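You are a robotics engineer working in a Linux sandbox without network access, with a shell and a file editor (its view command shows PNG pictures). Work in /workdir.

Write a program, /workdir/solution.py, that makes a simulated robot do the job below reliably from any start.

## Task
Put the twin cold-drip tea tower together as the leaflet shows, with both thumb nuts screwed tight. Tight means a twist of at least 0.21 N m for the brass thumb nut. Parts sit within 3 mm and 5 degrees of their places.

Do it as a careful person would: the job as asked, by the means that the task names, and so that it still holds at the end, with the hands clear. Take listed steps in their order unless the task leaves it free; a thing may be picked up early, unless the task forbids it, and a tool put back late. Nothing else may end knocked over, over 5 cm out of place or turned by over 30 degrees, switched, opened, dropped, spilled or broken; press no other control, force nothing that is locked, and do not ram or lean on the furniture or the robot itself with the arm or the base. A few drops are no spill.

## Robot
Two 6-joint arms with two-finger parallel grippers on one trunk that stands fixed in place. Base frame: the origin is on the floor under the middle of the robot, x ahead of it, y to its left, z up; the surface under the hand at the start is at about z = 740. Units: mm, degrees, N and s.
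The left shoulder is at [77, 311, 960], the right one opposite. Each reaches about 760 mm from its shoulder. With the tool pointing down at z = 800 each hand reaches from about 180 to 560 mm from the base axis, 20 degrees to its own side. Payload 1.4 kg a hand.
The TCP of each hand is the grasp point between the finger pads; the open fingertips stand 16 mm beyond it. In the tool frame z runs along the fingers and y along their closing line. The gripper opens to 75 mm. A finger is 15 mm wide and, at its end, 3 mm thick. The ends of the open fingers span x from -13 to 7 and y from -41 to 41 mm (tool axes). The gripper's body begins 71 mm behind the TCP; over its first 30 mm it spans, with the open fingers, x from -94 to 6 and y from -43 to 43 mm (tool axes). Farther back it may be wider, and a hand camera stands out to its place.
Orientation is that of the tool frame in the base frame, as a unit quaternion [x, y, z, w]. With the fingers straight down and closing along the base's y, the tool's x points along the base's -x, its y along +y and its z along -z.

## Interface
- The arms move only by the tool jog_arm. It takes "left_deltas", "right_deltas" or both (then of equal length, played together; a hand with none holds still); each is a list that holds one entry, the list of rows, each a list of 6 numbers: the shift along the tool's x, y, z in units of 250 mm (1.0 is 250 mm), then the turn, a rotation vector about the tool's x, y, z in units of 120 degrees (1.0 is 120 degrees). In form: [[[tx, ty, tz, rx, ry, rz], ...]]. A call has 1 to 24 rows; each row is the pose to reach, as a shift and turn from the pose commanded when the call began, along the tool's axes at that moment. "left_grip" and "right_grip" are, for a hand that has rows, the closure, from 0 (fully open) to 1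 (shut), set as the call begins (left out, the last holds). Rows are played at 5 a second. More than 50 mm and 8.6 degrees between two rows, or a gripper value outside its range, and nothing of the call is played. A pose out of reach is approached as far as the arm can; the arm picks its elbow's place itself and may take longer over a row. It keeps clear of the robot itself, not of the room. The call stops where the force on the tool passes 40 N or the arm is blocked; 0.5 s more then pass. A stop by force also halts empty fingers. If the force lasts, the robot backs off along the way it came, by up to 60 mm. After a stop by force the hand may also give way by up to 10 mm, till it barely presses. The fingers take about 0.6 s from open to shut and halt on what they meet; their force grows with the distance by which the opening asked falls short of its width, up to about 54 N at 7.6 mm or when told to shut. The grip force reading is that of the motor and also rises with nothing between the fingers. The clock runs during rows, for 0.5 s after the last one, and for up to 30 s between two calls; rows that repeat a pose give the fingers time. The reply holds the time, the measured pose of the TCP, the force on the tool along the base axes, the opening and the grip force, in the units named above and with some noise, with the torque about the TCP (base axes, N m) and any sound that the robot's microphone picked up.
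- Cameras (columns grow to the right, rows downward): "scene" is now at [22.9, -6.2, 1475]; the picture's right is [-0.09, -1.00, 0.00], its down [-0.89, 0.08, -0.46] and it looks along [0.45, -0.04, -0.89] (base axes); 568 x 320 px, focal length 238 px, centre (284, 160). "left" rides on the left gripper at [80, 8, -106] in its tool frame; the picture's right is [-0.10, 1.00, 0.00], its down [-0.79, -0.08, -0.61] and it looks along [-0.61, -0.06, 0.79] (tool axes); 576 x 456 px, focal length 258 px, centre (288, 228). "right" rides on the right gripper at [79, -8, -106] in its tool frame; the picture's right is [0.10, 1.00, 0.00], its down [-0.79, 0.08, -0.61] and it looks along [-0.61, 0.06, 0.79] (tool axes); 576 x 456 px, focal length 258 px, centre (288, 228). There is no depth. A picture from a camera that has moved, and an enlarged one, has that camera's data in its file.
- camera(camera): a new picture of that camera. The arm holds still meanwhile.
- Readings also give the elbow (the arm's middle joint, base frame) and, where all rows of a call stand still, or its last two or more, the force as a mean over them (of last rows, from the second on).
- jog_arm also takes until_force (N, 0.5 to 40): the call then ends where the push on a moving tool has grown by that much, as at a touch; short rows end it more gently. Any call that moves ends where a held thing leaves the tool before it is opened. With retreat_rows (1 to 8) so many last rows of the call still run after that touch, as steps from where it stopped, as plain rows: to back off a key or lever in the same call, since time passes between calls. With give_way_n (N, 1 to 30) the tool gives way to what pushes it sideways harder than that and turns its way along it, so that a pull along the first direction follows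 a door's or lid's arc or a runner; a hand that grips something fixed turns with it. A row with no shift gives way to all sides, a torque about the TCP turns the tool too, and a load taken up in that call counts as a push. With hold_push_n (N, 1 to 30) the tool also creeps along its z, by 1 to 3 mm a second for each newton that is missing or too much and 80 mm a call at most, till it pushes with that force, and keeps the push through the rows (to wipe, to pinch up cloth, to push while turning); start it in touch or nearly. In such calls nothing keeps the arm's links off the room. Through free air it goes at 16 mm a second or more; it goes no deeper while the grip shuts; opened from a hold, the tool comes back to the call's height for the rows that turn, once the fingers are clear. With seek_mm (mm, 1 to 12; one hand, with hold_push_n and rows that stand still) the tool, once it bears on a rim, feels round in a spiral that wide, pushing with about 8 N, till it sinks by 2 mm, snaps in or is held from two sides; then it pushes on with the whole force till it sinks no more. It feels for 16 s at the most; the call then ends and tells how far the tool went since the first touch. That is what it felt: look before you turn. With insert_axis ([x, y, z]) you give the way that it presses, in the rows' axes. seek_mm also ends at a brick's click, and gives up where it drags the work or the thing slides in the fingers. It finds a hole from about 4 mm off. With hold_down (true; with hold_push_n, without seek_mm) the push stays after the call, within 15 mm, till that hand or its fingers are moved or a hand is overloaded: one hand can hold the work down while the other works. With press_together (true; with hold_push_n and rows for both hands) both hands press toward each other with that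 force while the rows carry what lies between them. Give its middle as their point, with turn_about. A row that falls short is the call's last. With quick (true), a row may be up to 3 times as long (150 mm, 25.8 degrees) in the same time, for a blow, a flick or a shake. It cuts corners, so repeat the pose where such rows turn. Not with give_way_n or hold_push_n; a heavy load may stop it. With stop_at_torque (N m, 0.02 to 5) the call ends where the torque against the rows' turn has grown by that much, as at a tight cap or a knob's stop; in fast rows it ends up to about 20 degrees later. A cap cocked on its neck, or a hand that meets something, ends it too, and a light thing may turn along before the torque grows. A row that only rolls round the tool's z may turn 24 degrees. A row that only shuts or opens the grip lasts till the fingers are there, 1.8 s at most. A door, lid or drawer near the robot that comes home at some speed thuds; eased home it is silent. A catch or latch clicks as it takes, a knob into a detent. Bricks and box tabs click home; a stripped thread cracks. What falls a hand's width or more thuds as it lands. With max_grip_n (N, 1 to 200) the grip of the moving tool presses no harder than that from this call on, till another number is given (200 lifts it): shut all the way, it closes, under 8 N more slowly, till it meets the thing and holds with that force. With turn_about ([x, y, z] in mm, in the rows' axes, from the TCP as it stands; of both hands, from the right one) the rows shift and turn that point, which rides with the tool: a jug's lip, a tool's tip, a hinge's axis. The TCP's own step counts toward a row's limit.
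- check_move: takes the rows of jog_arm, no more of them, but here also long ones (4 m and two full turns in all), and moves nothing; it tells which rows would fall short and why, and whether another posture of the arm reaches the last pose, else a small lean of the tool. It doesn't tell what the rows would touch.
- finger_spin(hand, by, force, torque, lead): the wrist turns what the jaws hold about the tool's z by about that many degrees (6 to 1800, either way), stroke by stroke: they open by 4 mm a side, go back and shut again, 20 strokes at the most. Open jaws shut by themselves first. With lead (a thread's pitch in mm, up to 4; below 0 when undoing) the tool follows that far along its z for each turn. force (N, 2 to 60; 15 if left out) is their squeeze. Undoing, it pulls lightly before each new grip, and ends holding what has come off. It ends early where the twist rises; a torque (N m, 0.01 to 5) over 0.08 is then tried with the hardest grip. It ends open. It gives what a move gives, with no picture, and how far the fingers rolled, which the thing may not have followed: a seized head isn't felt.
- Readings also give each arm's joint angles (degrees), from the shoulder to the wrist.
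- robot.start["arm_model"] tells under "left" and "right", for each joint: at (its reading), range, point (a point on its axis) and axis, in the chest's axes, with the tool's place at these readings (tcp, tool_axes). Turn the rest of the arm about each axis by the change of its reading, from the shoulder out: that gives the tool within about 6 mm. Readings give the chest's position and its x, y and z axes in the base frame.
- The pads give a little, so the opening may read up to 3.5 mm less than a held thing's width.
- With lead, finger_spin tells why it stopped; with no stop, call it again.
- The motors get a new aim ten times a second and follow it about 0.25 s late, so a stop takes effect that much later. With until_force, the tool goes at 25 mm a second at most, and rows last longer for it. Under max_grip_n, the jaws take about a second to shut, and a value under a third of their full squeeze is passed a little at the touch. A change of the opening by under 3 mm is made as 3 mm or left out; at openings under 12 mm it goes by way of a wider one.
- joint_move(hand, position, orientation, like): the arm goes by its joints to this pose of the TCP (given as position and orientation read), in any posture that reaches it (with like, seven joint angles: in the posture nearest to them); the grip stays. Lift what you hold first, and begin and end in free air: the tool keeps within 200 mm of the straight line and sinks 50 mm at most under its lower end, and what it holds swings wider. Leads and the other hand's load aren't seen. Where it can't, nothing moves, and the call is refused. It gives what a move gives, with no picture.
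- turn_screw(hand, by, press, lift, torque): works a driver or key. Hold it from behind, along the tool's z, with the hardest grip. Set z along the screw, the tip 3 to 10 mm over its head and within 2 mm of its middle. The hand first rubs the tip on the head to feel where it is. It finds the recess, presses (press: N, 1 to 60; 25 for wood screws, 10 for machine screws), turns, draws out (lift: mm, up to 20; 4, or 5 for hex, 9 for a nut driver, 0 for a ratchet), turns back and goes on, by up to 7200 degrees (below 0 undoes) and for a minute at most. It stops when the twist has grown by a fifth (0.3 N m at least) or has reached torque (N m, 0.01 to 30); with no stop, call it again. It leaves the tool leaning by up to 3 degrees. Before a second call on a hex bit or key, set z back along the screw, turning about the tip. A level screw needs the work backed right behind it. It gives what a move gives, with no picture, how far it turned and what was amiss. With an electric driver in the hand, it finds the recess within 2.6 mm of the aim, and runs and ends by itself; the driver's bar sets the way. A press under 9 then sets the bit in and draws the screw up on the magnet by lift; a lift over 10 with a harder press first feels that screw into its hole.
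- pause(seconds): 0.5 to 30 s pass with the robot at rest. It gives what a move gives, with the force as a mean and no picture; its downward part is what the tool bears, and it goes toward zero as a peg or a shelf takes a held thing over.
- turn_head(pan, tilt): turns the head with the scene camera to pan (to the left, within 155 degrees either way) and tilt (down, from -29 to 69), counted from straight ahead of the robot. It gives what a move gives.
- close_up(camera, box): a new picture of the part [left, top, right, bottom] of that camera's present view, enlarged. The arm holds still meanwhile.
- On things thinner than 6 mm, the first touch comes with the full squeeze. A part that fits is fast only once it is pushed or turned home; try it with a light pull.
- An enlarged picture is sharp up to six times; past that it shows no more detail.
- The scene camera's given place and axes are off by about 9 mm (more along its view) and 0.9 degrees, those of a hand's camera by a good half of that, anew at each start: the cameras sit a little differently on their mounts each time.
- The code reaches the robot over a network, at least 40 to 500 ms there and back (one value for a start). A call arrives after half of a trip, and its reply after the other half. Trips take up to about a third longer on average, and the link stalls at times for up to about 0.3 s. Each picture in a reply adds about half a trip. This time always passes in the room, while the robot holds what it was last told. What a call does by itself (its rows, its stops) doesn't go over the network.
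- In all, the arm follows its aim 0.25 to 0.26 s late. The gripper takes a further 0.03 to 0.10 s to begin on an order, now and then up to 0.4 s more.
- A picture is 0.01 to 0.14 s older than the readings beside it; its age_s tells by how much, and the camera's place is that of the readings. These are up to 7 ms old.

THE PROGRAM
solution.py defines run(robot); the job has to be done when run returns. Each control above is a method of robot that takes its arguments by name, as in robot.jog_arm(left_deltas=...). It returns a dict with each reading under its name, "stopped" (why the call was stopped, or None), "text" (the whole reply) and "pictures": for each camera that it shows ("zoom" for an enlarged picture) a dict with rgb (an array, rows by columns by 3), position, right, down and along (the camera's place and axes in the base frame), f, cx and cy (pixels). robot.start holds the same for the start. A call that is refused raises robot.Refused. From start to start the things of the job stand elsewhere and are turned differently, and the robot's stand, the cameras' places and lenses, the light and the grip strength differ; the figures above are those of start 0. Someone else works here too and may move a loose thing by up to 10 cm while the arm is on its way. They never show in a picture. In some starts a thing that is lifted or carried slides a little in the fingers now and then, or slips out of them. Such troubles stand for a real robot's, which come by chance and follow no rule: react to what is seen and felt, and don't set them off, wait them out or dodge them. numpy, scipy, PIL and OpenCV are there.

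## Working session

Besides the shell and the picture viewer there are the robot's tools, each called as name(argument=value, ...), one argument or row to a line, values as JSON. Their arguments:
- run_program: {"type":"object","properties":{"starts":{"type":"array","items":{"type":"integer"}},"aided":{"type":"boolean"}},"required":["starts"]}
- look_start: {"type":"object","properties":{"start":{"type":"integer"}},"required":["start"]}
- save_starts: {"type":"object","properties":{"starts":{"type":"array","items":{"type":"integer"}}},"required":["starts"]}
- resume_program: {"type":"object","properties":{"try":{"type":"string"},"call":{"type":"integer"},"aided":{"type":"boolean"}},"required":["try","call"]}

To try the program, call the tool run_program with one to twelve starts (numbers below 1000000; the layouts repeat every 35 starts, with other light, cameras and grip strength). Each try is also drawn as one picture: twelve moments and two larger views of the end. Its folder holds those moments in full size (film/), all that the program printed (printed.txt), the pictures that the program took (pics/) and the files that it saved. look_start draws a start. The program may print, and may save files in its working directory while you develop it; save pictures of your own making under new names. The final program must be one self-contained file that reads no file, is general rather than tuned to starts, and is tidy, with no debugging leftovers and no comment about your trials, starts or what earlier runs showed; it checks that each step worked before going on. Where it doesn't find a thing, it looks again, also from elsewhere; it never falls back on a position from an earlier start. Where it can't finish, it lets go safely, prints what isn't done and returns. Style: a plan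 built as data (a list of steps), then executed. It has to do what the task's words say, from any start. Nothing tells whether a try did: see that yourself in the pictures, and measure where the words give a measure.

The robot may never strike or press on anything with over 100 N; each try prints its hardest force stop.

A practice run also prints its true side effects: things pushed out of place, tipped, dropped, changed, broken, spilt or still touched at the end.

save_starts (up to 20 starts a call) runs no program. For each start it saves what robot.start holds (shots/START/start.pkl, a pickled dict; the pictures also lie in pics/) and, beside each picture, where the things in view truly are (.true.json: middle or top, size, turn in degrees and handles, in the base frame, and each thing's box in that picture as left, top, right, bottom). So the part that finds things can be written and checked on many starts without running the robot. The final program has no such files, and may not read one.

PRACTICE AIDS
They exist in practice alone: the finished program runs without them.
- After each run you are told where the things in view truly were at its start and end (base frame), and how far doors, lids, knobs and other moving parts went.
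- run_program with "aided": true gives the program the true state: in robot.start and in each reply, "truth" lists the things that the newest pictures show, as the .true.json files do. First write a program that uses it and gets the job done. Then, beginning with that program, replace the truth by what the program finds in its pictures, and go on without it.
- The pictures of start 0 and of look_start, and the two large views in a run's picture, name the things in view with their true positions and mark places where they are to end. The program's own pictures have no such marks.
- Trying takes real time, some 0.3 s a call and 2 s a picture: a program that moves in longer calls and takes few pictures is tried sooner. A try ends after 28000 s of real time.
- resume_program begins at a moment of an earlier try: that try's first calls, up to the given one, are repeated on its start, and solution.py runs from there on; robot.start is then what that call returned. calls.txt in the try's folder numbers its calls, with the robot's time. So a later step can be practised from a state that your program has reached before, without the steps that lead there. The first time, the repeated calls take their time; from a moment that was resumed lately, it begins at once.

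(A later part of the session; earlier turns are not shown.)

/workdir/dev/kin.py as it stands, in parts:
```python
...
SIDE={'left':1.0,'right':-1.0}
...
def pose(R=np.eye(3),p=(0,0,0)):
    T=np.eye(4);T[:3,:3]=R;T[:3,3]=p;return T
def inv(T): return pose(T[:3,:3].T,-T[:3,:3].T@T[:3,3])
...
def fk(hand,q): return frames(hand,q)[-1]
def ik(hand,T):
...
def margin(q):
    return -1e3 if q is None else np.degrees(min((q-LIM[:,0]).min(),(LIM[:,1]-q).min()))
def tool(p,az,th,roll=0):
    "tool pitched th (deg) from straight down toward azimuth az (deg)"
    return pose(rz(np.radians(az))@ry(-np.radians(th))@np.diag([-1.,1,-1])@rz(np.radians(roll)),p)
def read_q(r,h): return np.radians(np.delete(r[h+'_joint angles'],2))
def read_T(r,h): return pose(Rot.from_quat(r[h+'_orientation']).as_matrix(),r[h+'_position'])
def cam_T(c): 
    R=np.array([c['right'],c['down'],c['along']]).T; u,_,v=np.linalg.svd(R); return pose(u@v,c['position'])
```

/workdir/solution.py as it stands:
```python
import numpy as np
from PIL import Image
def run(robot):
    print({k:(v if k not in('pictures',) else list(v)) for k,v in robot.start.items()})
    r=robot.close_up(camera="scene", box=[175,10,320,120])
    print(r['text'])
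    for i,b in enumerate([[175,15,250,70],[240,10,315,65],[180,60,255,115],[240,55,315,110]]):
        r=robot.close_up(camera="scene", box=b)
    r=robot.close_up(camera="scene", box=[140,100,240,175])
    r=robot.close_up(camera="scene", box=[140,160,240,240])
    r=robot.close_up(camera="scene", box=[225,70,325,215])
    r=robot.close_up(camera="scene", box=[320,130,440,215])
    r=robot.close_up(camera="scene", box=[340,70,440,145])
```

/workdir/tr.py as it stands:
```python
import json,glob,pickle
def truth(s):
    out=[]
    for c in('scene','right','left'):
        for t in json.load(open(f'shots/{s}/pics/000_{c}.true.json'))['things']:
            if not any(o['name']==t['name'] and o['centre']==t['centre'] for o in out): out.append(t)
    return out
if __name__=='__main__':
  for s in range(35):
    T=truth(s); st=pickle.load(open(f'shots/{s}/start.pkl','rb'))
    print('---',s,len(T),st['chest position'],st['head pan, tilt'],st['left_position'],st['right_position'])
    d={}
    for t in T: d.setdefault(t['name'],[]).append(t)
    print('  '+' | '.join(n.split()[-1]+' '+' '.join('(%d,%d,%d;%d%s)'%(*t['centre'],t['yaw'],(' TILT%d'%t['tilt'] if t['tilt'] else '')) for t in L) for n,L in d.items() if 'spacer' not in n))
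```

```bash
cd /workdir; cat > dev/rig0.py <<'EOF'
import pickle,time,os
class Rig:
    def __init__(s,robot):
        s.robot=robot; s.r=robot.start; s.log=[('start',{},s.strip(s.r))]
        s.cmd={h:read_T(s.r,h) for h in SIDE}; s.t0=time.time()
    def strip(s,r):
        d=dict(r); d['pictures']={k:{a:b for a,b in v.items() if a!='rgb'} for k,v in r.get('pictures',{}).items()}; return d
    def call(s,name,**kw):
        t=time.time(); r=getattr(s.robot,name)(**kw)
        s.log.append((name,kw,s.strip(r)))
        if 'left_position' in r: s.r=r
        print(len(s.log)-1,name,'t',r.get('t'),'real %.1f'%(time.time()-t),r['stopped'],list(r.get('pictures',{})))
        return r
    def save(s): pickle.dump(s.log,open('log.pkl','wb'))
    def T(s,h): return read_T(s.r,h)
    def rows(s,h,poses,**kw):
        while poses:
            part,poses=poses[:24],poses[24:]
            B=inv(s.cmd[h]); rows=[]
            for P in part:
                D=B@P; rows.append([float(x) for x in (*(D[:3,3]/250),*(Rot.from_matrix(D[:3,:3]).as_rotvec(degrees=True)/120))])
            r=s.call('jog_arm',**{h+'_deltas':[rows]},**kw)
            s.cmd[h]=part[-1]
            if r['stopped']: s.cmd[h]=s.T(h); break
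        return r
    def line(s,h,T,step=40,turn=7,hold=0,**kw):
        A=s.cmd[h]; v=Rot.from_matrix(A[:3,:3].T@T[:3,:3]).as_rotvec()
        n=int(max(1,np.ceil(np.linalg.norm(T[:3,3]-A[:3,3])/step),np.ceil(np.degrees(np.linalg.norm(v))/turn)))
        P=[pose(A[:3,:3]@Rot.from_rotvec(v*k/n).as_matrix(),A[:3,3]+(T[:3,3]-A[:3,3])*k/n) for k in range(1,n+1)]
        return s.rows(h,P+[T]*hold,**kw)
    def joints(s,h,T,hold=0,**kw):
        a,b=ik(h,s.cmd[h]),ik(h,T); assert margin(b)>0,('unreachable',T)
        for n in range(1,200):
            P=[fk(h,a+(b-a)*k/n) for k in range(n+1)]
            if all(np.linalg.norm(x[:3,3]-y[:3,3])<45 and Rot.from_matrix(x[:3,:3].T@y[:3,:3]).magnitude()<np.radians(8) for x,y in zip(P,P[1:])): break
        r=s.rows(h,P[1:]+[T]*hold,**kw)
        s.err(h); return r
    def err(s,h):
        M=s.T(h); C=s.cmd[h]
        print('   err',(M[:3,3]-C[:3,3]).round(1),Rot.from_matrix(M[:3,:3]@C[:3,:3].T).as_rotvec(degrees=True).round(2),'dq',np.degrees(read_q(s.r,h)-ik(h,C)).round(2),'F',s.r[h+'_contact_force'],s.r[h+'_moment'])
EOF
cat > dev/e1.py <<'EOF'
def run(robot):
    g=Rig(robot)
    print(os.getcwd(),os.path.exists('/workdir/dev/kin.py'),os.cpu_count())
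    try:
        r=g.joints('right',tool((330,-330,1080),20,40)); print(r['text'])
        r=g.call('camera',camera='right'); print(r['text'])
        g.line('right',g.cmd['right'],right_grip=1.0); g.call('camera',camera='right')
        g.line('right',g.cmd['right'],right_grip=0.5); g.call('camera',camera='right')
        r=g.call('turn_head',pan=-30,tilt=50); print(r['text'])
        g.call('camera',camera='scene')
        g.joints('left',tool((330,250,1120),-60,70))
        g.joints('right',tool((400,-60,1150),40,70),right_grip=0.0)
        g.call('camera',camera='left');g.call('camera',camera='right')
        r=g.call('pause',seconds=1); g.err('right')
        r=g.call('check_move',right_deltas=[[[0,0,1.5,0,0,0]]]); print(r['text'])
    finally: g.save()
EOF
cat dev/kin.py dev/rig0.py dev/e1.py > solution.py
```

```text
(no output)
```

run_program(
  starts=[0],
)

```text
start 0: the program ran to its end; ended at 16 s after 14 calls; force stops 0; side effects: none; picture: runs/004_start0/film.png
truly, at the start (base frame, mm): slate tower base middle [440.0, -2.0, 872.0], turned -40.0 degrees; walnut shelf middle [234.0, 265.0, 758.0], turned -85.0 degrees; walnut shelf middle [324.0, 273.0, 758.0], turned -85.0 degrees; bamboo spacer middle [451.0, 358.0, 798.0], turned -82.0 degrees; bamboo spacer middle [467.0, 239.0, 798.0], turned -82.0 degrees; glass flask middle [250.0, -71.0, 779.0], turned -9.0 degrees; amber leaf chamber middle [662.0, -458.0, 776.0], turned -46.0 degrees; steel filter middle [360.0, -232.0, 774.0], turned 120.0 degrees; blue water tank middle [647.0, -367.0, 786.0], turned 55.0 degrees; walnut lid middle [248.0, -352.0, 749.0], turned 17.0 degrees; drip needle middle [526.0, 247.0, 790.0], turned -82.0 degrees; bamboo spacer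 middle [459.0, 299.0, 798.0], turned -82.0 degrees; bamboo spacer middle [474.0, 180.0, 798.0], turned -82.0 degrees; glass flask middle [372.0, -522.0, 779.0], turned 97.0 degrees; amber leaf chamber middle [489.0, -510.0, 776.0], turned 68.0 degrees; steel filter middle [264.0, -204.0, 774.0], turned 105.0 degrees
truly, at the end (base frame, mm): slate tower base middle [440.0, -2.0, 872.0], turned -40.0 degrees; walnut shelf middle [234.0, 265.0, 758.0], turned -85.0 degrees; walnut shelf middle [324.0, 273.0, 758.0], turned -85.0 degrees; bamboo spacer middle [451.0, 358.0, 798.0], turned -82.0 degrees; bamboo spacer middle [467.0, 239.0, 798.0], turned -82.0 degrees; glass flask middle [250.0, -71.0, 779.0], turned -9.0 degrees; amber leaf chamber middle [662.0, -458.0, 776.0], turned -46.0 degrees; steel filter middle [360.0, -232.0, 774.0], turned 120.0 degrees; blue water tank middle [647.0, -367.0, 786.0], turned 55.0 degrees; walnut lid middle [248.0, -352.0, 749.0], turned 17.0 degrees; drip needle middle [526.0, 247.0, 790.0], turned -82.0 degrees; bamboo spacer middle [459.0, 299.0, 798.0], turned -82.0 degrees; bamboo spacer middle [474.0, 180.0, 798.0], turned -82.0 degrees; glass flask middle [372.0, -522.0, 779.0], turned 97.0 degrees; amber leaf chamber middle [489.0, -510.0, 776.0], turned 68.0 degrees; steel filter middle [264.0, -204.0, 774.0], turned 105.0 degrees
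, 463.5, 966.3]
left_orientation: [-0.001, 1.0, 0.011, 0.001]
left_contact_force: [-0.3, -0.5, -0.1]
left_moment: [0.02, 0.0, 0.02]
left_width: 75.0
left_finger_force: 0.0
left_joint angles: [-33.1, 4.2, 0.0, 103.4, 71.6, 91.1, -33.0]
left_elbow: [93.0, 321.9, 1223.0]
right_position: [328.2, -329.1, 1080.2]
right_orientation: [-0.161, 0.926, 0.057, 0.336]
right_contact_force: [2.9, 0.5, 5.4]
right_moment: [-0.02, 0.18, -0.11]
right_width: 75.0
right_finger_force: 0.1
right_joint angles: [-15.1, -20.1, 0.0, 103.2, 62.5, 68.7, -28.0]
right_elbow: [-7.9, -281.8, 1207.9]
right joints allow a turn about the tool's z of: [160.0, -90.0]
chest position: [-0.3, 0.1, 959.7]
chest axes: [[1.0, 0.0, 0.0], [0.0, 1.0, 0.0], [0.0, 0.0, 1.0]]
head pan, tilt: [-5.2, 62.8]
2 camera t None real 1.0 None ['right']
taken
3 jog_arm t 3.8 real 1.0 None []
4 camera t None real 0.7 None ['right']
5 jog_arm t 5.3 real 0.6 None []
6 camera t None real 0.7 None ['right']
7 turn_head t 7.2 real 1.3 None []
t: 7.2
left_position: [260.9, 463.5, 966.3]
left_orientation: [-0.001, 1.0, 0.011, 0.001]
left_contact_force: [0.0, 0.4, -0.8]
left_moment: [0.01, 0.01, 0.0]
left_width: 75.0
left_finger_force: 0.0
left_joint angles: [-33.1, 4.2, 0.0, 103.4, 71.6, 91.1, -33.0]
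left_elbow: [93.0, 321.9, 1223.0]
right_position: [328.4, -329.3, 1080.5]
right_orientation: [-0.162, 0.926, 0.056, 0.336]
right_contact_force: [1.3, -0.8, 1.1]
right_moment: [-0.04, 0.01, -0.01]
right_width: 38.0
right_finger_force: 0.1
right_joint angles: [-15.0, -20.2, 0.0, 103.1, 62.5, 68.8, -28.2]
right_elbow: [-8.9, -282.1, 1208.0]
chest position: [-0.3, 0.1, 959.7]
chest axes: [[1.0, 0.0, 0.0], [0.0, 1.0, 0.0], [0.0, 0.0, 1.0]]
head pan, tilt: [-30.1, 50.1]
8 camera t None real 0.9 None ['scene']
9 jog_arm t 10.7 real 2.0 None []
   err [ 0.7  2.1 -2. ] [0.   0.46 0.53] dq [-0.37  0.21  0.12  0.02  0.3   0.16] F [2.6, 2.8, 3.9] [0.03, 0.19, 0.08]
10 jog_arm t 13.2 real 1.5 None []
   err [-2.9 -0.8 -0.1] [-0.04  0.1  -0.01] dq [ 0.23 -0.55  0.34  0.26  0.19  0.08] F [1.9, 2.4, 2.9] [-0.08, 0.14, -0.07]
11 camera t None real 1.4 None ['left']
12 camera t None real 0.8 None ['right']
13 pause t 15.7 real 0.7 None []
   err [-3.3 -0.3 -0.3] [-0.04  0.1  -0.01] dq [ 0.33 -0.55  0.34  0.26  0.19  0.08] F [-0.3, -0.6, -0.5] [-0.01, 0.0, 0.0]
14 check_move t None real 0.2 None []
right hand would fall short: row 1 (row 1: the arm is stretched; short by 70.0 mm and 0.0 degrees; no clear posture reaches the last pose from here)
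```

```bash
cd /workdir; ls runs/002_start0 runs/002_start0/pics; cat runs/002_start0/printed.txt
```

```text
ls: cannot access 'runs/002_start0': No such file or directory
ls: cannot access 'runs/002_start0/pics': No such file or directory
cat: runs/002_start0/printed.txt: No such file or directory
```

```bash
cd /workdir; ls runs runs/004_start0 runs/004_start0/pics; head -5 runs/004_start0/printed.txt; cat > dev/mont.py <<'EOF'
import sys
from PIL import Image, ImageDraw
def mont(files,out,cols=3,scale=1):
    ims=[Image.open(f).convert('RGB') for f in files]
    ims=[i.resize((int(i.width*scale),int(i.height*scale)),Image.LANCZOS) for i in ims]
    w=max(i.width for i in ims);h=max(i.height for i in ims)
    W=Image.new('RGB',(w*min(cols,len(ims)),h*((len(ims)+cols-1)//cols)))
    for k,(i,f) in enumerate(zip(ims,files)):
        ImageDraw.Draw(i).text((4,4),f.split('/')[-1],fill='yellow'); W.paste(i,((k%cols)*w,(k//cols)*h))
    W.save(out)
if __name__=='__main__': mont(sys.argv[4:],sys.argv[1],int(sys.argv[2]),float(sys.argv[3]))
EOF
python3 dev/mont.py /tmp/a.png 3 1 runs/004_start0/pics/00[1-9]*.png
```

```text
runs:
001_start0
004_start0

runs/004_start0:
calls.txt
film
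film.png
log.pkl
pics
printed.txt
solution.py

runs/004_start0/pics:
000_left.json
000_left.png
000_right.json
000_right.png
000_scene.json
000_scene.png
002_right.json
002_right.png
004_right.json
004_right.png
007_right.json
007_right.png
009_scene.json
009_scene.png
013_left.json
013_left.png
014_right.json
014_right.png
/workdir/runs/004_start0 True 2
1 jog_arm t 2.1 real 1.1 None []
   err [-1.8  0.9  0.2] [-0.19  0.08 -0.33] dq [ 0.2  -0.29  0.13  0.16  0.5   0.47] F [2.9, 0.5, 5.4] [-0.02, 0.18, -0.11]
t: 2.1
left_position: [261.0, 463.5, 966.3]
```

View /tmp/a.png

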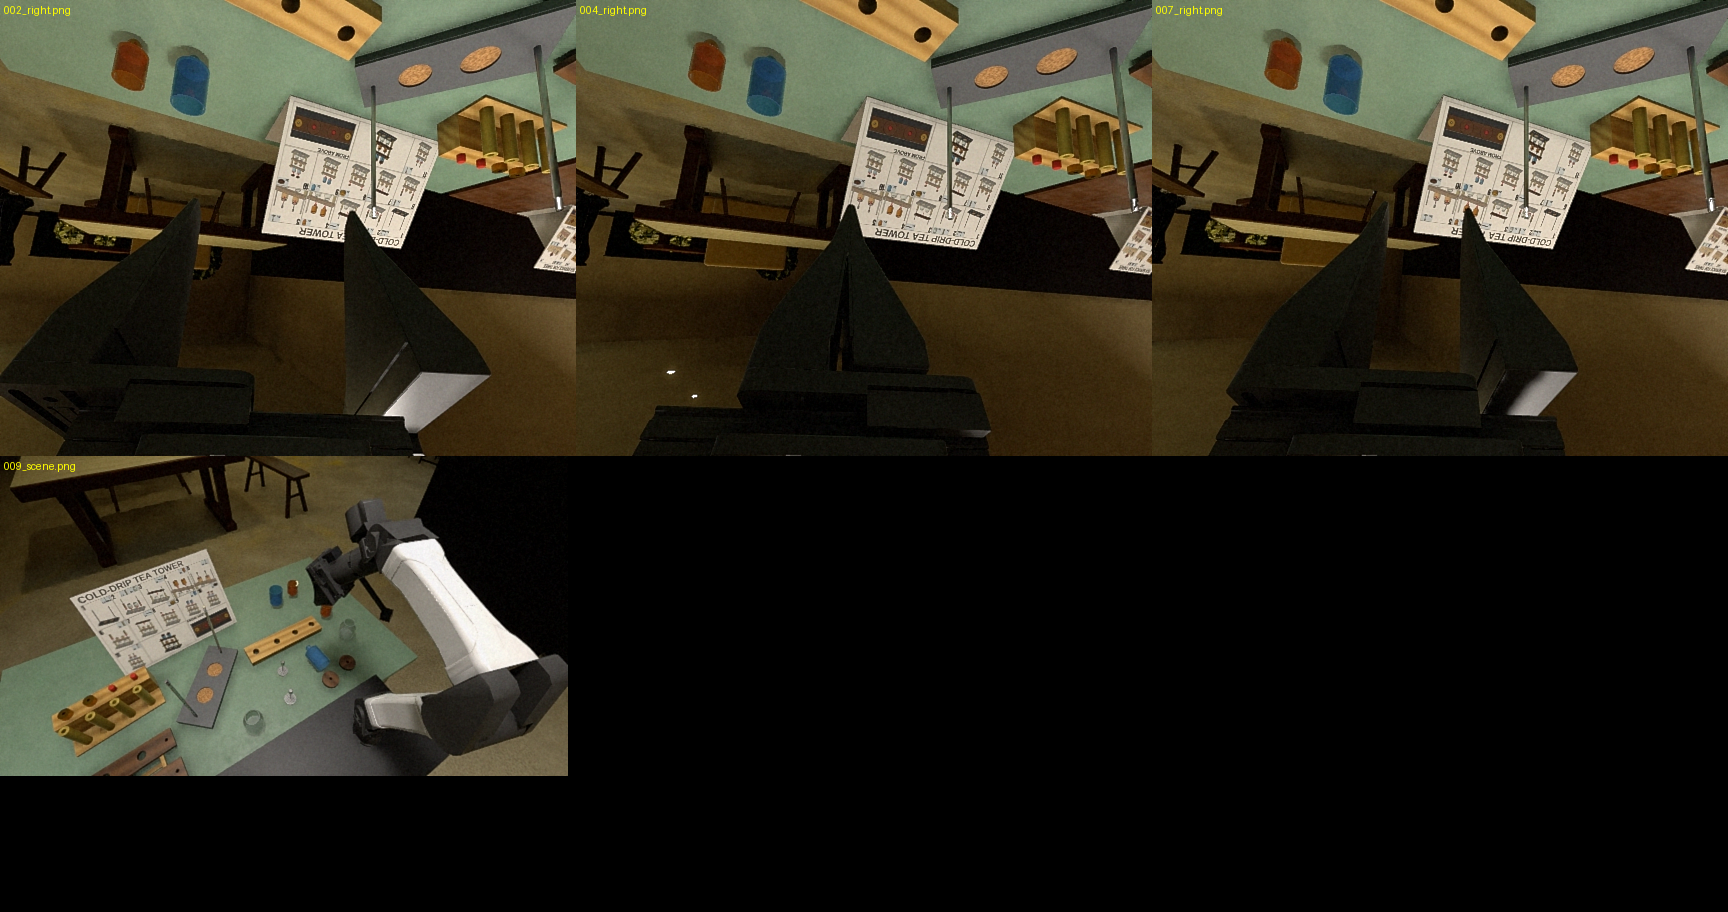

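```bash
cd /workdir; python3 dev/mont.py /tmp/a.png 2 1.3 runs/004_start0/pics/01[34]*.png; cat runs/004_start0/calls.txt; python3 -c "
from PIL import Image; print(Image.open('runs/004_start0/film/'+__import__('os').listdir('runs/004_start0/film')[0]).size)"
```

```text
1 2.1 s jog_arm
2 2.3 s camera
3 3.8 s jog_arm
4 4.0 s camera
5 5.3 s jog_arm
6 5.5 s camera
7 7.2 s turn_head
8 7.4 s camera
9 10.7 s jog_arm
10 13.2 s jog_arm
11 13.4 s camera
12 13.8 s camera
13 15.7 s pause
14 15.9 s check_move
(640, 400)
```

View /tmp/a.png

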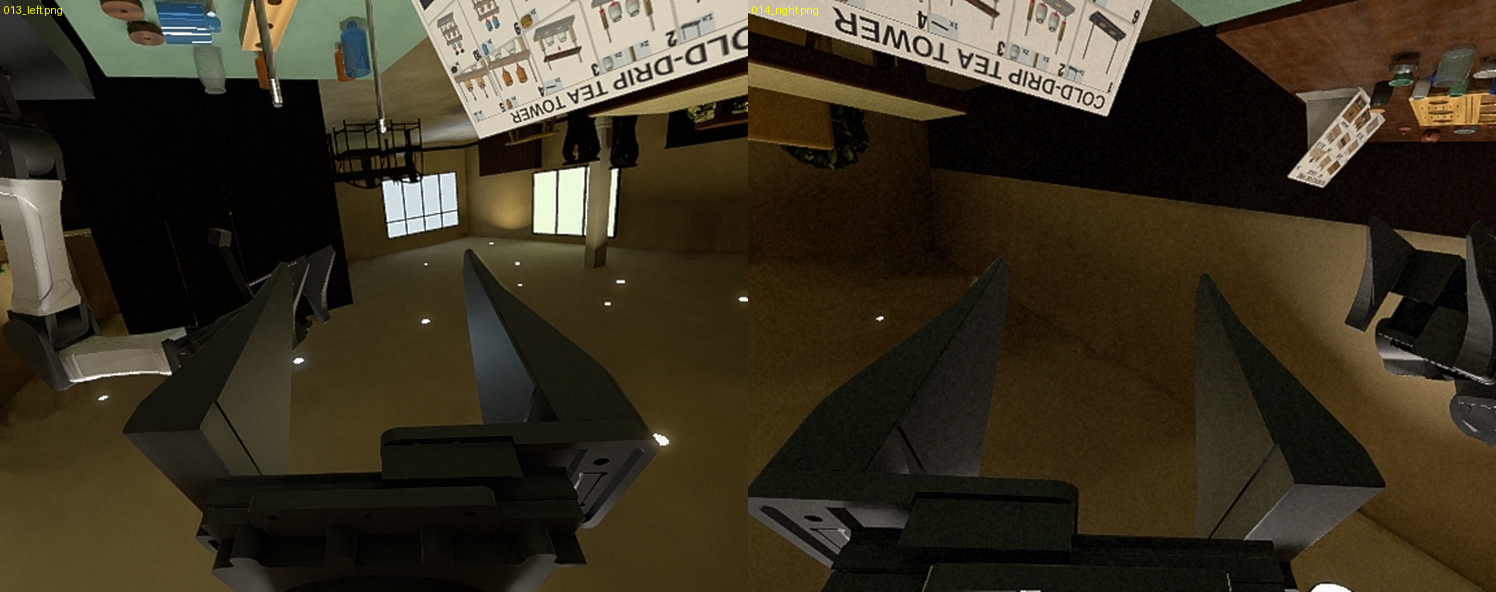

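```bash
cd /workdir; cat > dev/e2.py <<'EOF'
def cam_mount(h):
    s=SIDE[h]
    return cam_T(dict(position=[80,8*s,-106],right=[-0.0975*s,0.9952,0],down=[-0.787,-0.077*s,-0.612],along=[-0.609,-0.0597*s,0.791]))
def run(robot):
    g=Rig(robot); rng=np.random.default_rng(5)
    base=np.array([t for t in robot.start['truth'] if 'base' in t['name']][0]['centre']); base[2]=790
    park={'left':tool((230,480,1080),60,25),'right':tool((230,-480,1080),-60,25)}
    try:
        for h in SIDE:
            T=g.cmd[h].copy(); T[2,3]=1010; g.line(h,T); g.joints(h,park[h])
        g.call('turn_head',pan=0,tilt=58)
        g.call('camera',camera='scene')
        g.call('close_up',camera='scene',box=[200,60,370,210])
        for h in ('right','left'):
            s=SIDE[h]; P=[]
            while len(P)<32:
                p=np.array([rng.uniform(120,520),s*rng.uniform(60,480),rng.uniform(900,1120)])
                T=tool(p,rng.uniform(-180,180),rng.uniform(-25,40),rng.uniform(-40,40))
                q=ik(h,T)
                if margin(q)<6: continue
                C=T@cam_mount(h); v=inv(C)@np.append(base,1)
                if v[2]<150 or abs(v[0]/v[2])>0.6 or not -0.6<v[1]/v[2]<-0.1: continue
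                if np.hypot(*(p[:2]-base[:2]))<210 and p[2]<1060: continue
                if min(C[2,3],p[2])<930 or s*C[1,3]<40: continue
                P.append(T)
            cur=ik(h,g.cmd[h])
            while P:
                k=int(np.argmin([np.abs(ik(h,T)-cur).max() for T in P])); T=P.pop(k); cur=ik(h,T)
                r=g.joints(h,T,hold=2)
                if r['stopped']: return
                g.call('camera',camera=h)
            g.joints(h,park[h])
    finally: g.save()
EOF
cat dev/kin.py dev/rig0.py dev/e2.py > solution.py
```

```text
(no output)
```

run_program(
  starts=[11,9,17],
  aided=true,
)

```text
start 11: the program ran to its end; ended at 173 s after 137 calls; force stops 0; side effects: none; picture: runs/005_start11/film.png
truly, at the start (base frame, mm): slate tower base middle [472.0, -17.0, 872.0], turned 93.0 degrees; walnut shelf middle [336.0, 320.0, 758.0], turned -94.0 degrees; walnut shelf middle [425.0, 314.0, 758.0], turned -94.0 degrees; bamboo spacer middle [510.0, 358.0, 798.0], turned -92.0 degrees; bamboo spacer middle [505.0, 238.0, 798.0], turned -92.0 degrees; glass flask middle [595.0, -150.0, 779.0], turned 27.0 degrees; amber leaf chamber middle [451.0, -410.0, 776.0], turned 167.0 degrees; steel filter middle [359.0, -369.0, 774.0], turned -171.0 degrees; blue water tank middle [617.0, 42.0, 786.0], turned -75.0 degrees; walnut lid middle [337.0, -469.0, 749.0], turned -88.0 degrees; bamboo spacer middle [508.0, 298.0, 798.0], turned -92.0 degrees; bamboo spacer middle [503.0, 178.0, 798.0], turned -92.0 degrees; glass flask middle [469.0, -304.0, 779.0], turned 23.0 degrees; amber leaf chamber middle [653.0, -497.0, 776.0], turned -156.0 degrees; steel filter middle [310.0, -233.0, 774.0], turned -118.0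 degrees; blue water tank middle [744.0, -342.0, 786.0], turned 68.0 degrees
truly, at the end (base frame, mm): slate tower base middle [472.0, -17.0, 872.0], turned 93.0 degrees; walnut shelf middle [336.0, 320.0, 758.0], turned -94.0 degrees; walnut shelf middle [425.0, 314.0, 758.0], turned -94.0 degrees; bamboo spacer middle [510.0, 358.0, 798.0], turned -92.0 degrees; bamboo spacer middle [505.0, 238.0, 798.0], turned -92.0 degrees; glass flask middle [595.0, -150.0, 779.0], turned 27.0 degrees; amber leaf chamber middle [451.0, -410.0, 776.0], turned 167.0 degrees; steel filter middle [359.0, -369.0, 774.0], turned -171.0 degrees; blue water tank middle [617.0, 42.0, 786.0], turned -75.0 degrees; walnut lid middle [337.0, -469.0, 749.0], turned -88.0 degrees; drip needle middle [565.0, 236.0, 790.0], turned -92.0 degrees; bamboo spacer middle [508.0, 298.0, 798.0], turned -92.0 degrees; bamboo spacer middle [503.0, 178.0, 798.0], turned -92.0 degrees; glass flask middle [469.0, -304.0, 779.0], turned 23.0 degrees; amber leaf chamber middle [653.0, -497.0, 776.0], turned -156.0 degrees; steel filter middle [310.0, -233.0, 774.0], turned -118.0 degrees
0.09  0.12 -0.21 -0.37 -0.39  0.4 ] F [-3.7, 2.7, -3.8] [-0.11, -0.14, -0.03]
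114 camera t None real 0.7 None ['left']
115 jog_arm t 143.8 real 1.1 None []
   err [-0.2  2.4 -3.8] [0.19 0.   0.75] dq [-0.17 -0.54  1.39 -0.75  0.41  0.37] F [1.1, -1.1, 0.0] [0.01, -0.02, -0.01]
116 camera t None real 0.7 None ['left']
117 jog_arm t 146.0 real 1.0 None []
   err [-1.  -0.1  0.1] [ 0.12  0.18 -0.01] dq [ 0.29  0.14 -0.19  0.28  0.13  0.2 ] F [1.7, -1.1, 0.4] [-0.01, 0.02, -0.04]
118 camera t None real 0.7 None ['left']
119 jog_arm t 148.2 real 1.1 None []
   err [1.  1.9 0.4] [0.37 0.07 0.31] dq [-0.23  0.14 -0.29  0.46  0.29 -0.04] F [0.4, -1.1, 1.6] [0.06, 0.0, -0.01]
120 camera t None real 0.7 None ['left']
121 jog_arm t 150.8 real 1.9 None []
   err [ 0.1  0.1 -2.1] [-0.25 -0.14 -0.11] dq [-0.13 -0.18  0.67 -0.69 -0.32 -0.17] F [-2.3, 0.6, -0.7] [0.01, 0.01, -0.02]
122 camera t None real 0.7 None ['left']
123 jog_arm t 153.7 real 1.3 None []
   err [0.3 2.6 1.1] [-0.22 -0.25  0.75] dq [-0.34 -0.51  0.45 -0.29  0.15  0.41] F [0.1, 1.8, -1.8] [-0.04, -0.05, 0.04]
124 camera t None real 0.6 None ['left']
125 jog_arm t 156.1 real 1.2 None []
   err [ 0.8 -0.5 -0. ] [-0.2  -0.35 -0.34] dq [-0.09 -0.35  0.68 -0.67 -0.3  -0.34] F [-2.0, 0.6, -1.9] [-0.04, -0.03, -0.01]
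126 camera t None real 0.6 None ['left']
127 jog_arm t 158.5 real 1.1 None []
   err [ 2.2 -3.5 -1.6] [ 0.18 -0.27 -0.08] dq [ 0.43  0.37 -0.18 -0.48  0.26  0.3 ] F [-11.3, 1.8, -5.1] [-0.03, -0.06, -0.04]
128 camera t None real 0.7 None ['left']
129 jog_arm t 161.7 real 1.4 None []
   err [ 0.7 -2.9 -1.8] [-0.15  0.    0.  ] dq [ 0.93  0.16  0.41 -0.5   0.3   1.03] F [0.4, 0.4, 1.1] [-0.03, 0.03, -0.01]
130 camera t None real 0.6 None ['left']
131 jog_arm t 164.0 real 1.0 None []
   err [ 0.3 -1.6 -0.9] [-0.33  0.08  0.32] dq [ 0.12  0.21  0.09 -0.25 -0.    0.4 ] F [0.2, -0.7, 1.4] [-0.01, 0.02, 0.04]
132 camera t None real 0.6 None ['left']
133 jog_arm t 166.5 real 1.3 None []
   err [ 1.2 -1.7  0. ] [-0.15 -0.6  -0.48] dq [ 0.18 -0.13  0.21 -0.77  0.13 -0.38] F [-2.5, 0.7, -1.9] [-0.04, -0.1, -0.02]
134 camera t None real 0.7 None ['left']
135 jog_arm t 169.5 real 1.4 None []
   err [ 1.3  1.6 -1.5] [0.49 0.2  0.32] dq [-0.7   0.15  0.18 -0.16 -0.17 -0.5 ] F [0.4, -2.1, 1.2] [0.04, 0.03, 0.03]
136 camera t None real 0.6 None ['left']
137 jog_arm t 173.2 real 1.9 None []
   err [-1.3 -0.7  2.4] [ 0.27 -0.06  0.03] dq [-0.01 -0.27 -0.3   0.29  0.13 -0.04] F [-1.7, -3.3, -4.5] [0.13, -0.05, 0.08]

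start 9: the program ran to its end; ended at 164 s after 137 calls; force stops 0; side effects: none; picture: runs/005_start9/film.png
truly, at the start (base frame, mm): slate tower base middle [481.0, 57.0, 872.0], turned 73.0 degrees; walnut shelf middle [286.0, 401.0, 758.0], turned -90.0 degrees; walnut shelf middle [376.0, 402.0, 758.0], turned -90.0 degrees; bamboo spacer middle [536.0, 493.0, 798.0], turned -113.0 degrees; bamboo spacer middle [488.0, 383.0, 798.0], turned -113.0 degrees; glass flask middle [435.0, -237.0, 779.0], turned 94.0 degrees; amber leaf chamber middle [390.0, -466.0, 776.0], turned 163.0 degrees; steel filter middle [330.0, -260.0, 774.0], turned -6.0 degrees; blue water tank middle [434.0, -141.0, 786.0], turned 105.0 degrees; walnut lid middle [306.0, -356.0, 749.0], turned -71.0 degrees; drip needle middle [544.0, 359.0, 790.0], turned -113.0 degrees; bamboo spacer middle [512.0, 438.0, 798.0], turned -113.0 degrees; bamboo spacer middle [465.0, 328.0, 798.0], turned -113.0 degrees; glass flask middle [474.0, -475.0, 779.0], turned -86.0 degrees; amber leaf chamber middle [602.0, -218.0, 776.0], turned -56.0 degrees; steel filter middle [290.0, -19.0, 774.0], turned 12.0 degrees
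truly, at the end (base frame, mm): slate tower base middle [481.0, 57.0, 872.0], turned 73.0 degrees; walnut shelf middle [286.0, 401.0, 758.0], turned -90.0 degrees; walnut shelf middle [376.0, 402.0, 758.0], turned -90.0 degrees; bamboo spacer middle [536.0, 493.0, 798.0], turned -113.0 degrees; bamboo spacer middle [488.0, 383.0, 798.0], turned -113.0 degrees; glass flask middle [435.0, -237.0, 779.0], turned 94.0 degrees; amber leaf chamber middle [390.0, -466.0, 776.0], turned 163.0 degrees; steel filter middle [330.0, -260.0, 774.0], turned -6.0 degrees; blue water tank middle [434.0, -141.0, 786.0], turned 105.0 degrees; walnut lid middle [306.0, -356.0, 749.0], turned -71.0 degrees; drip needle middle [544.0, 359.0, 790.0], turned -113.0 degrees; bamboo spacer middle [512.0, 438.0, 798.0], turned -113.0 degrees; bamboo spacer middle [465.0, 328.0, 798.0], turned -113.0 degrees; glass flask middle [474.0, -475.0, 779.0], turned -86.0 degrees; amber leaf chamber middle [602.0, -218.0, 776.0], turned -56.0 degrees; steel filter middle [290.0, -19.0, 774.0], turned 12.0 degrees
dq [ 0.43  0.39 -0.42 -0.31  0.2   0.65] F [2.1, 1.3, 0.4] [0.0, -0.01, 0.03]
114 camera t None real 0.7 None ['left']
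115 jog_arm t 136.6 real 0.6 None []
   err [ 0.2 -0.9  1.5] [-0.24 -0.    0.24] dq [ 0.06 -0.07 -0.21  0.06 -0.09  0.52] F [1.1, 2.0, 1.1] [-0.05, 0.01, -0.02]
116 camera t None real 0.7 None ['left']
117 jog_arm t 139.4 real 2.2 None []
   err [-1.1 -1.5  1.9] [-0.31 -0.18  0.04] dq [ 0.13 -0.46  0.24 -0.06 -0.17  0.34] F [2.0, 1.2, 2.1] [-0.03, 0.07, -0.01]
118 camera t None real 0.7 None ['left']
119 jog_arm t 141.3 real 0.9 None []
   err [-0.7 -1.8  2.6] [ 0.   -0.29 -0.25] dq [ 0.27 -0.34 -0.03  0.05  0.08  0.06] F [-3.5, 0.6, -1.3] [0.01, -0.01, -0.06]
120 camera t None real 0.7 None ['left']
121 jog_arm t 143.7 real 1.2 None []
   err [ 0.8 -0.8 -0.1] [-0.23 -0.38 -0.34] dq [-0.01 -0.17  0.24 -0.4  -0.37 -0.28] F [2.1, 0.2, 1.4] [-0.03, -0.08, -0.06]
122 camera t None real 0.7 None ['left']
123 jog_arm t 146.0 real 1.0 None []
   err [ 1.  -1.4 -1.8] [0.23 0.11 0.21] dq [ 0.62  0.02  0.42 -0.49  0.79  0.64] F [-0.6, -0.6, -1.2] [0.03, -0.01, 0.06]
124 camera t None real 0.6 None ['left']
125 jog_arm t 148.5 real 1.2 None []
   err [ 1.5 -0.1 -0.4] [-0.07 -0.07  0.26] dq [ 0.08  0.14 -0.03 -0.32  0.16  0.27] F [0.5, -0.2, 0.3] [0.0, -0.03, 0.03]
126 camera t None real 0.9 None ['left']
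127 jog_arm t 150.6 real 0.9 None []
   err [ 0.9 -2.2  2.1] [-0.17 -0.6   0.2 ] dq [ 0.41 -0.38 -0.12 -0.27 -0.12  0.73] F [0.1, -1.4, 1.7] [-0.06, -0.03, 0.03]
128 camera t None real 0.8 None ['left']
129 jog_arm t 152.9 real 1.0 None []
   err [-0.4 -0.7  1.2] [ 0.38  0.27 -0.46] dq [ 0.37  0.05 -0.41  0.47  0.34 -0.03] F [1.2, -0.1, 1.0] [0.04, 0.03, -0.04]
130 camera t None real 0.6 None ['left']
131 jog_arm t 156.4 real 1.7 None []
   err [1.6 0.9 1.5] [-0.09 -0.44 -0.21] dq [-1.01  0.16 -0.26 -0.31 -0.83 -1.01] F [-0.3, 1.7, 0.8] [0.0, -0.01, -0.06]
132 camera t None real 0.7 None ['left']
133 jog_arm t 158.9 real 1.0 None []
   err [-2.8  2.6  0.2] [ 0.5  -0.05 -0.38] dq [ 0.62 -0.39 -0.01  0.85  0.4   0.1 ] F [1.5, 3.1, -1.0] [0.05, 0.0, -0.09]
134 camera t None real 0.7 None ['left']
135 jog_arm t 161.2 real 1.0 None []
   err [-1.2  1.6 -0.5] [ 0.17 -0.27 -0.06] dq [-0.02 -0.53  0.61 -0.17  0.23 -0.18] F [-1.8, 0.5, -1.5] [0.0, -0.01, 0.0]
136 camera t None real 0.7 None ['left']
137 jog_arm t 164.3 real 1.4 None []
   err [-0.4  1.4 -0.2] [-0.08 -0.    0.21] dq [-0.31  0.23 -0.1  -0.01 -0.17 -0.14] F [1.4, -3.0, -2.9] [0.12, -0.03, 0.15]

start 17: the program ran to its end; ended at 137 s after 137 calls; force stops 0; side effects: none; picture: runs/005_start17/film.png
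truly, at the start (base frame, mm): slate tower base middle [458.0, 9.0, 872.0], turned -87.0 degrees; walnut shelf middle [279.0, 335.0, 758.0], turned -81.0 degrees; walnut shelf middle [368.0, 349.0, 758.0], turned -81.0 degrees; bamboo spacer middle [462.0, 391.0, 798.0], turned -89.0 degrees; bamboo spacer middle [464.0, 271.0, 798.0], turned -89.0 degrees; glass flask middle [311.0, -123.0, 779.0], turned -149.0 degrees; amber leaf chamber middle [684.0, -355.0, 776.0], turned 83.0 degrees; steel filter middle [435.0, -189.0, 774.0], turned -118.0 degrees; blue water tank middle [284.0, -16.0, 786.0], turned 26.0 degrees; walnut lid middle [337.0, -256.0, 749.0], turned -81.0 degrees; bamboo spacer middle [463.0, 331.0, 798.0], turned -89.0 degrees; bamboo spacer middle [465.0, 211.0, 798.0], turned -89.0 degrees; glass flask middle [594.0, -12.0, 779.0], turned -35.0 degrees; amber leaf chamber middle [257.0, -434.0, 776.0], turned -13.0 degrees; steel filter middle [302.0, -513.0, 774.0], turned 22.0 degrees; blue water tank middle [634.0, -264.0, 786.0], turned 72.0 degrees
truly, at the end (base frame, mm): slate tower base middle [458.0, 9.0, 872.0], turned -87.0 degrees; walnut shelf middle [279.0, 335.0, 758.0], turned -81.0 degrees; walnut shelf middle [368.0, 349.0, 758.0], turned -81.0 degrees; bamboo spacer middle [462.0, 391.0, 798.0], turned -89.0 degrees; bamboo spacer middle [464.0, 271.0, 798.0], turned -89.0 degrees; glass flask middle [311.0, -123.0, 779.0], turned -149.0 degrees; amber leaf chamber middle [684.0, -355.0, 776.0], turned 83.0 degrees; steel filter middle [435.0, -189.0, 774.0], turned -118.0 degrees; blue water tank middle [284.0, -16.0, 786.0], turned 26.0 degrees; walnut lid middle [337.0, -256.0, 749.0], turned -81.0 degrees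; drip needle middle [524.0, 272.0, 790.0], turned -89.0 degrees; bamboo spacer middle [463.0, 331.0, 798.0], turned -89.0 degrees; bamboo spacer middle [465.0, 211.0, 798.0], turned -89.0 degrees; glass flask middle [594.0, -12.0, 779.0], turned -35.0 degrees; amber leaf chamber middle [257.0, -434.0, 776.0], turned -13.0 degrees; steel filter middle [302.0, -513.0, 774.0], turned 22.0 degrees
 [-0.1   0.29  0.03  0.02 -0.26  0.13] F [1.4, 0.3, 0.9] [-0.05, 0.06, 0.01]
114 camera t None real 0.7 None ['left']
115 jog_arm t 114.0 real 1.2 None []
   err [ 0.3 -1.5 -2.6] [-0.42  0.42  0.26] dq [ 0.08  0.24  0.37 -0.42 -0.34  0.47] F [0.4, 0.4, -2.4] [0.03, -0.02, 0.03]
116 camera t None real 0.8 None ['left']
117 jog_arm t 115.4 real 0.8 None []
   err [ 1.3 -0.7 -0.8] [0.43 0.12 0.22] dq [ 0.66  0.23  0.   -0.49  0.57  0.87] F [1.7, -1.2, 0.8] [-0.02, 0.01, 0.03]
118 camera t None real 0.6 None ['left']
119 jog_arm t 117.1 real 1.0 None []
   err [-0.7 -0.9 -0.7] [-0.19  0.1  -0.08] dq [ 0.11 -0.18  0.28 -0.17 -0.22  0.03] F [-1.0, -1.0, -1.3] [-0.04, -0.03, -0.01]
120 camera t None real 0.6 None ['left']
121 jog_arm t 118.5 real 0.7 None []
   err [ 0.2  0.2 -1.2] [ 0.28 -0.21  0.06] dq [ 0.06 -0.06  0.33 -0.48  0.29  0.1 ] F [-1.9, 0.6, -1.0] [0.03, -0.04, -0.02]
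122 camera t None real 0.8 None ['left']
123 jog_arm t 120.0 real 0.8 None []
   err [ 1.3  1.2 -0.9] [-0.3   0.22  0.22] dq [-0.56  0.27 -0.14 -0.06 -0.43 -0.26] F [1.4, -1.8, -2.0] [-0.05, 0.0, -0.01]
124 camera t None real 0.5 None ['left']
125 jog_arm t 122.2 real 1.6 None []
   err [-2.   0.5 -1.1] [ 0.29  0.66 -0.27] dq [ 0.02  0.12 -0.08  0.71  0.19 -0.46] F [-1.1, -0.7, -1.5] [0.03, 0.01, 0.02]
126 camera t None real 0.6 None ['left']
127 jog_arm t 124.3 real 1.3 None []
   err [2.6 0.8 1. ] [0.17 0.03 0.09] dq [-0.29  0.71 -0.71  0.29  0.2  -0.24] F [0.6, 0.5, 1.5] [0.02, 0.0, -0.01]
128 camera t None real 0.6 None ['left']
129 jog_arm t 126.1 real 1.0 None []
   err [-1.8  0.9  0.5] [0.25 0.15 0.08] dq [-0.13 -0.25  0.09  0.27  0.34 -0.13] F [-2.4, -1.6, -2.4] [0.05, 0.0, 0.02]
130 camera t None real 0.6 None ['left']
131 jog_arm t 129.8 real 2.1 None []
   err [-0.5  0.5 -0.5] [ 0.31  0.17 -0.2 ] dq [-0.08  0.11 -0.01  0.15 -0.2  -0.3 ] F [1.6, -0.3, 0.9] [0.02, 0.04, -0.02]
132 camera t None real 0.6 None ['left']
133 jog_arm t 131.7 real 1.0 None []
   err [-0.9  1.3 -1.3] [ 0.25 -0.11 -0.08] dq [ 0.08 -0.33  0.61 -0.17  0.23 -0.08] F [-2.2, 1.5, -1.5] [-0.01, -0.03, -0.01]
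134 camera t None real 0.6 None ['left']
135 jog_arm t 133.9 real 1.2 None []
   err [ 0.6 -1.1  1.8] [-0.09  0.33 -0.31] dq [-0.6   0.05 -0.52 -0.06 -0.37 -0.9 ] F [0.0, -1.3, 0.9] [-0.04, 0.05, -0.03]
136 camera t None real 0.7 None ['left']
137 jog_arm t 137.2 real 1.8 None []
   err [-3.3 -1.4  0.2] [-0.05  0.4   0.29] dq [-0.21 -0.37  0.1   0.59  0.23  0.06] F [-1.4, -3.7, -5.7] [0.01, 0.06, 0.11]
```

```bash
cd /workdir; ls runs; for d in runs/*start{11,9,17}; do ls -la --time-style=full-iso $d/solution.py $d/log.pkl; done
```

```text
001_start0
004_start0
005_start11
005_start17
005_start9
-rw-r--r-- 1 agent agent 528342 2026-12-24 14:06:50.433737373 +0000 runs/005_start11/log.pkl
-rw-r--r-- 1 agent agent   6057 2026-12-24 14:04:43.752729473 +0000 runs/005_start11/solution.py
-rw-r--r-- 1 agent agent 527775 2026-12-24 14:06:46.421954626 +0000 runs/005_start9/log.pkl
-rw-r--r-- 1 agent agent   6057 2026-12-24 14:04:41.939678457 +0000 runs/005_start9/solution.py
-rw-r--r-- 1 agent agent 529053 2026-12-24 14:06:37.198597574 +0000 runs/005_start17/log.pkl
-rw-r--r-- 1 agent agent   6057 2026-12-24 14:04:45.295688096 +0000 runs/005_start17/solution.py
```

```bash
cd /workdir
ls runs/005_start11/pics/*.png | wc -l; python3 dev/mont.py /tmp/a.png 4 0.75 $(ls runs/005_start11/pics/*_right.png | sed -n '2~4p') $(ls runs/005_start11/pics/*_left.png | sed -n '2~8p')
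```

```text
69
```

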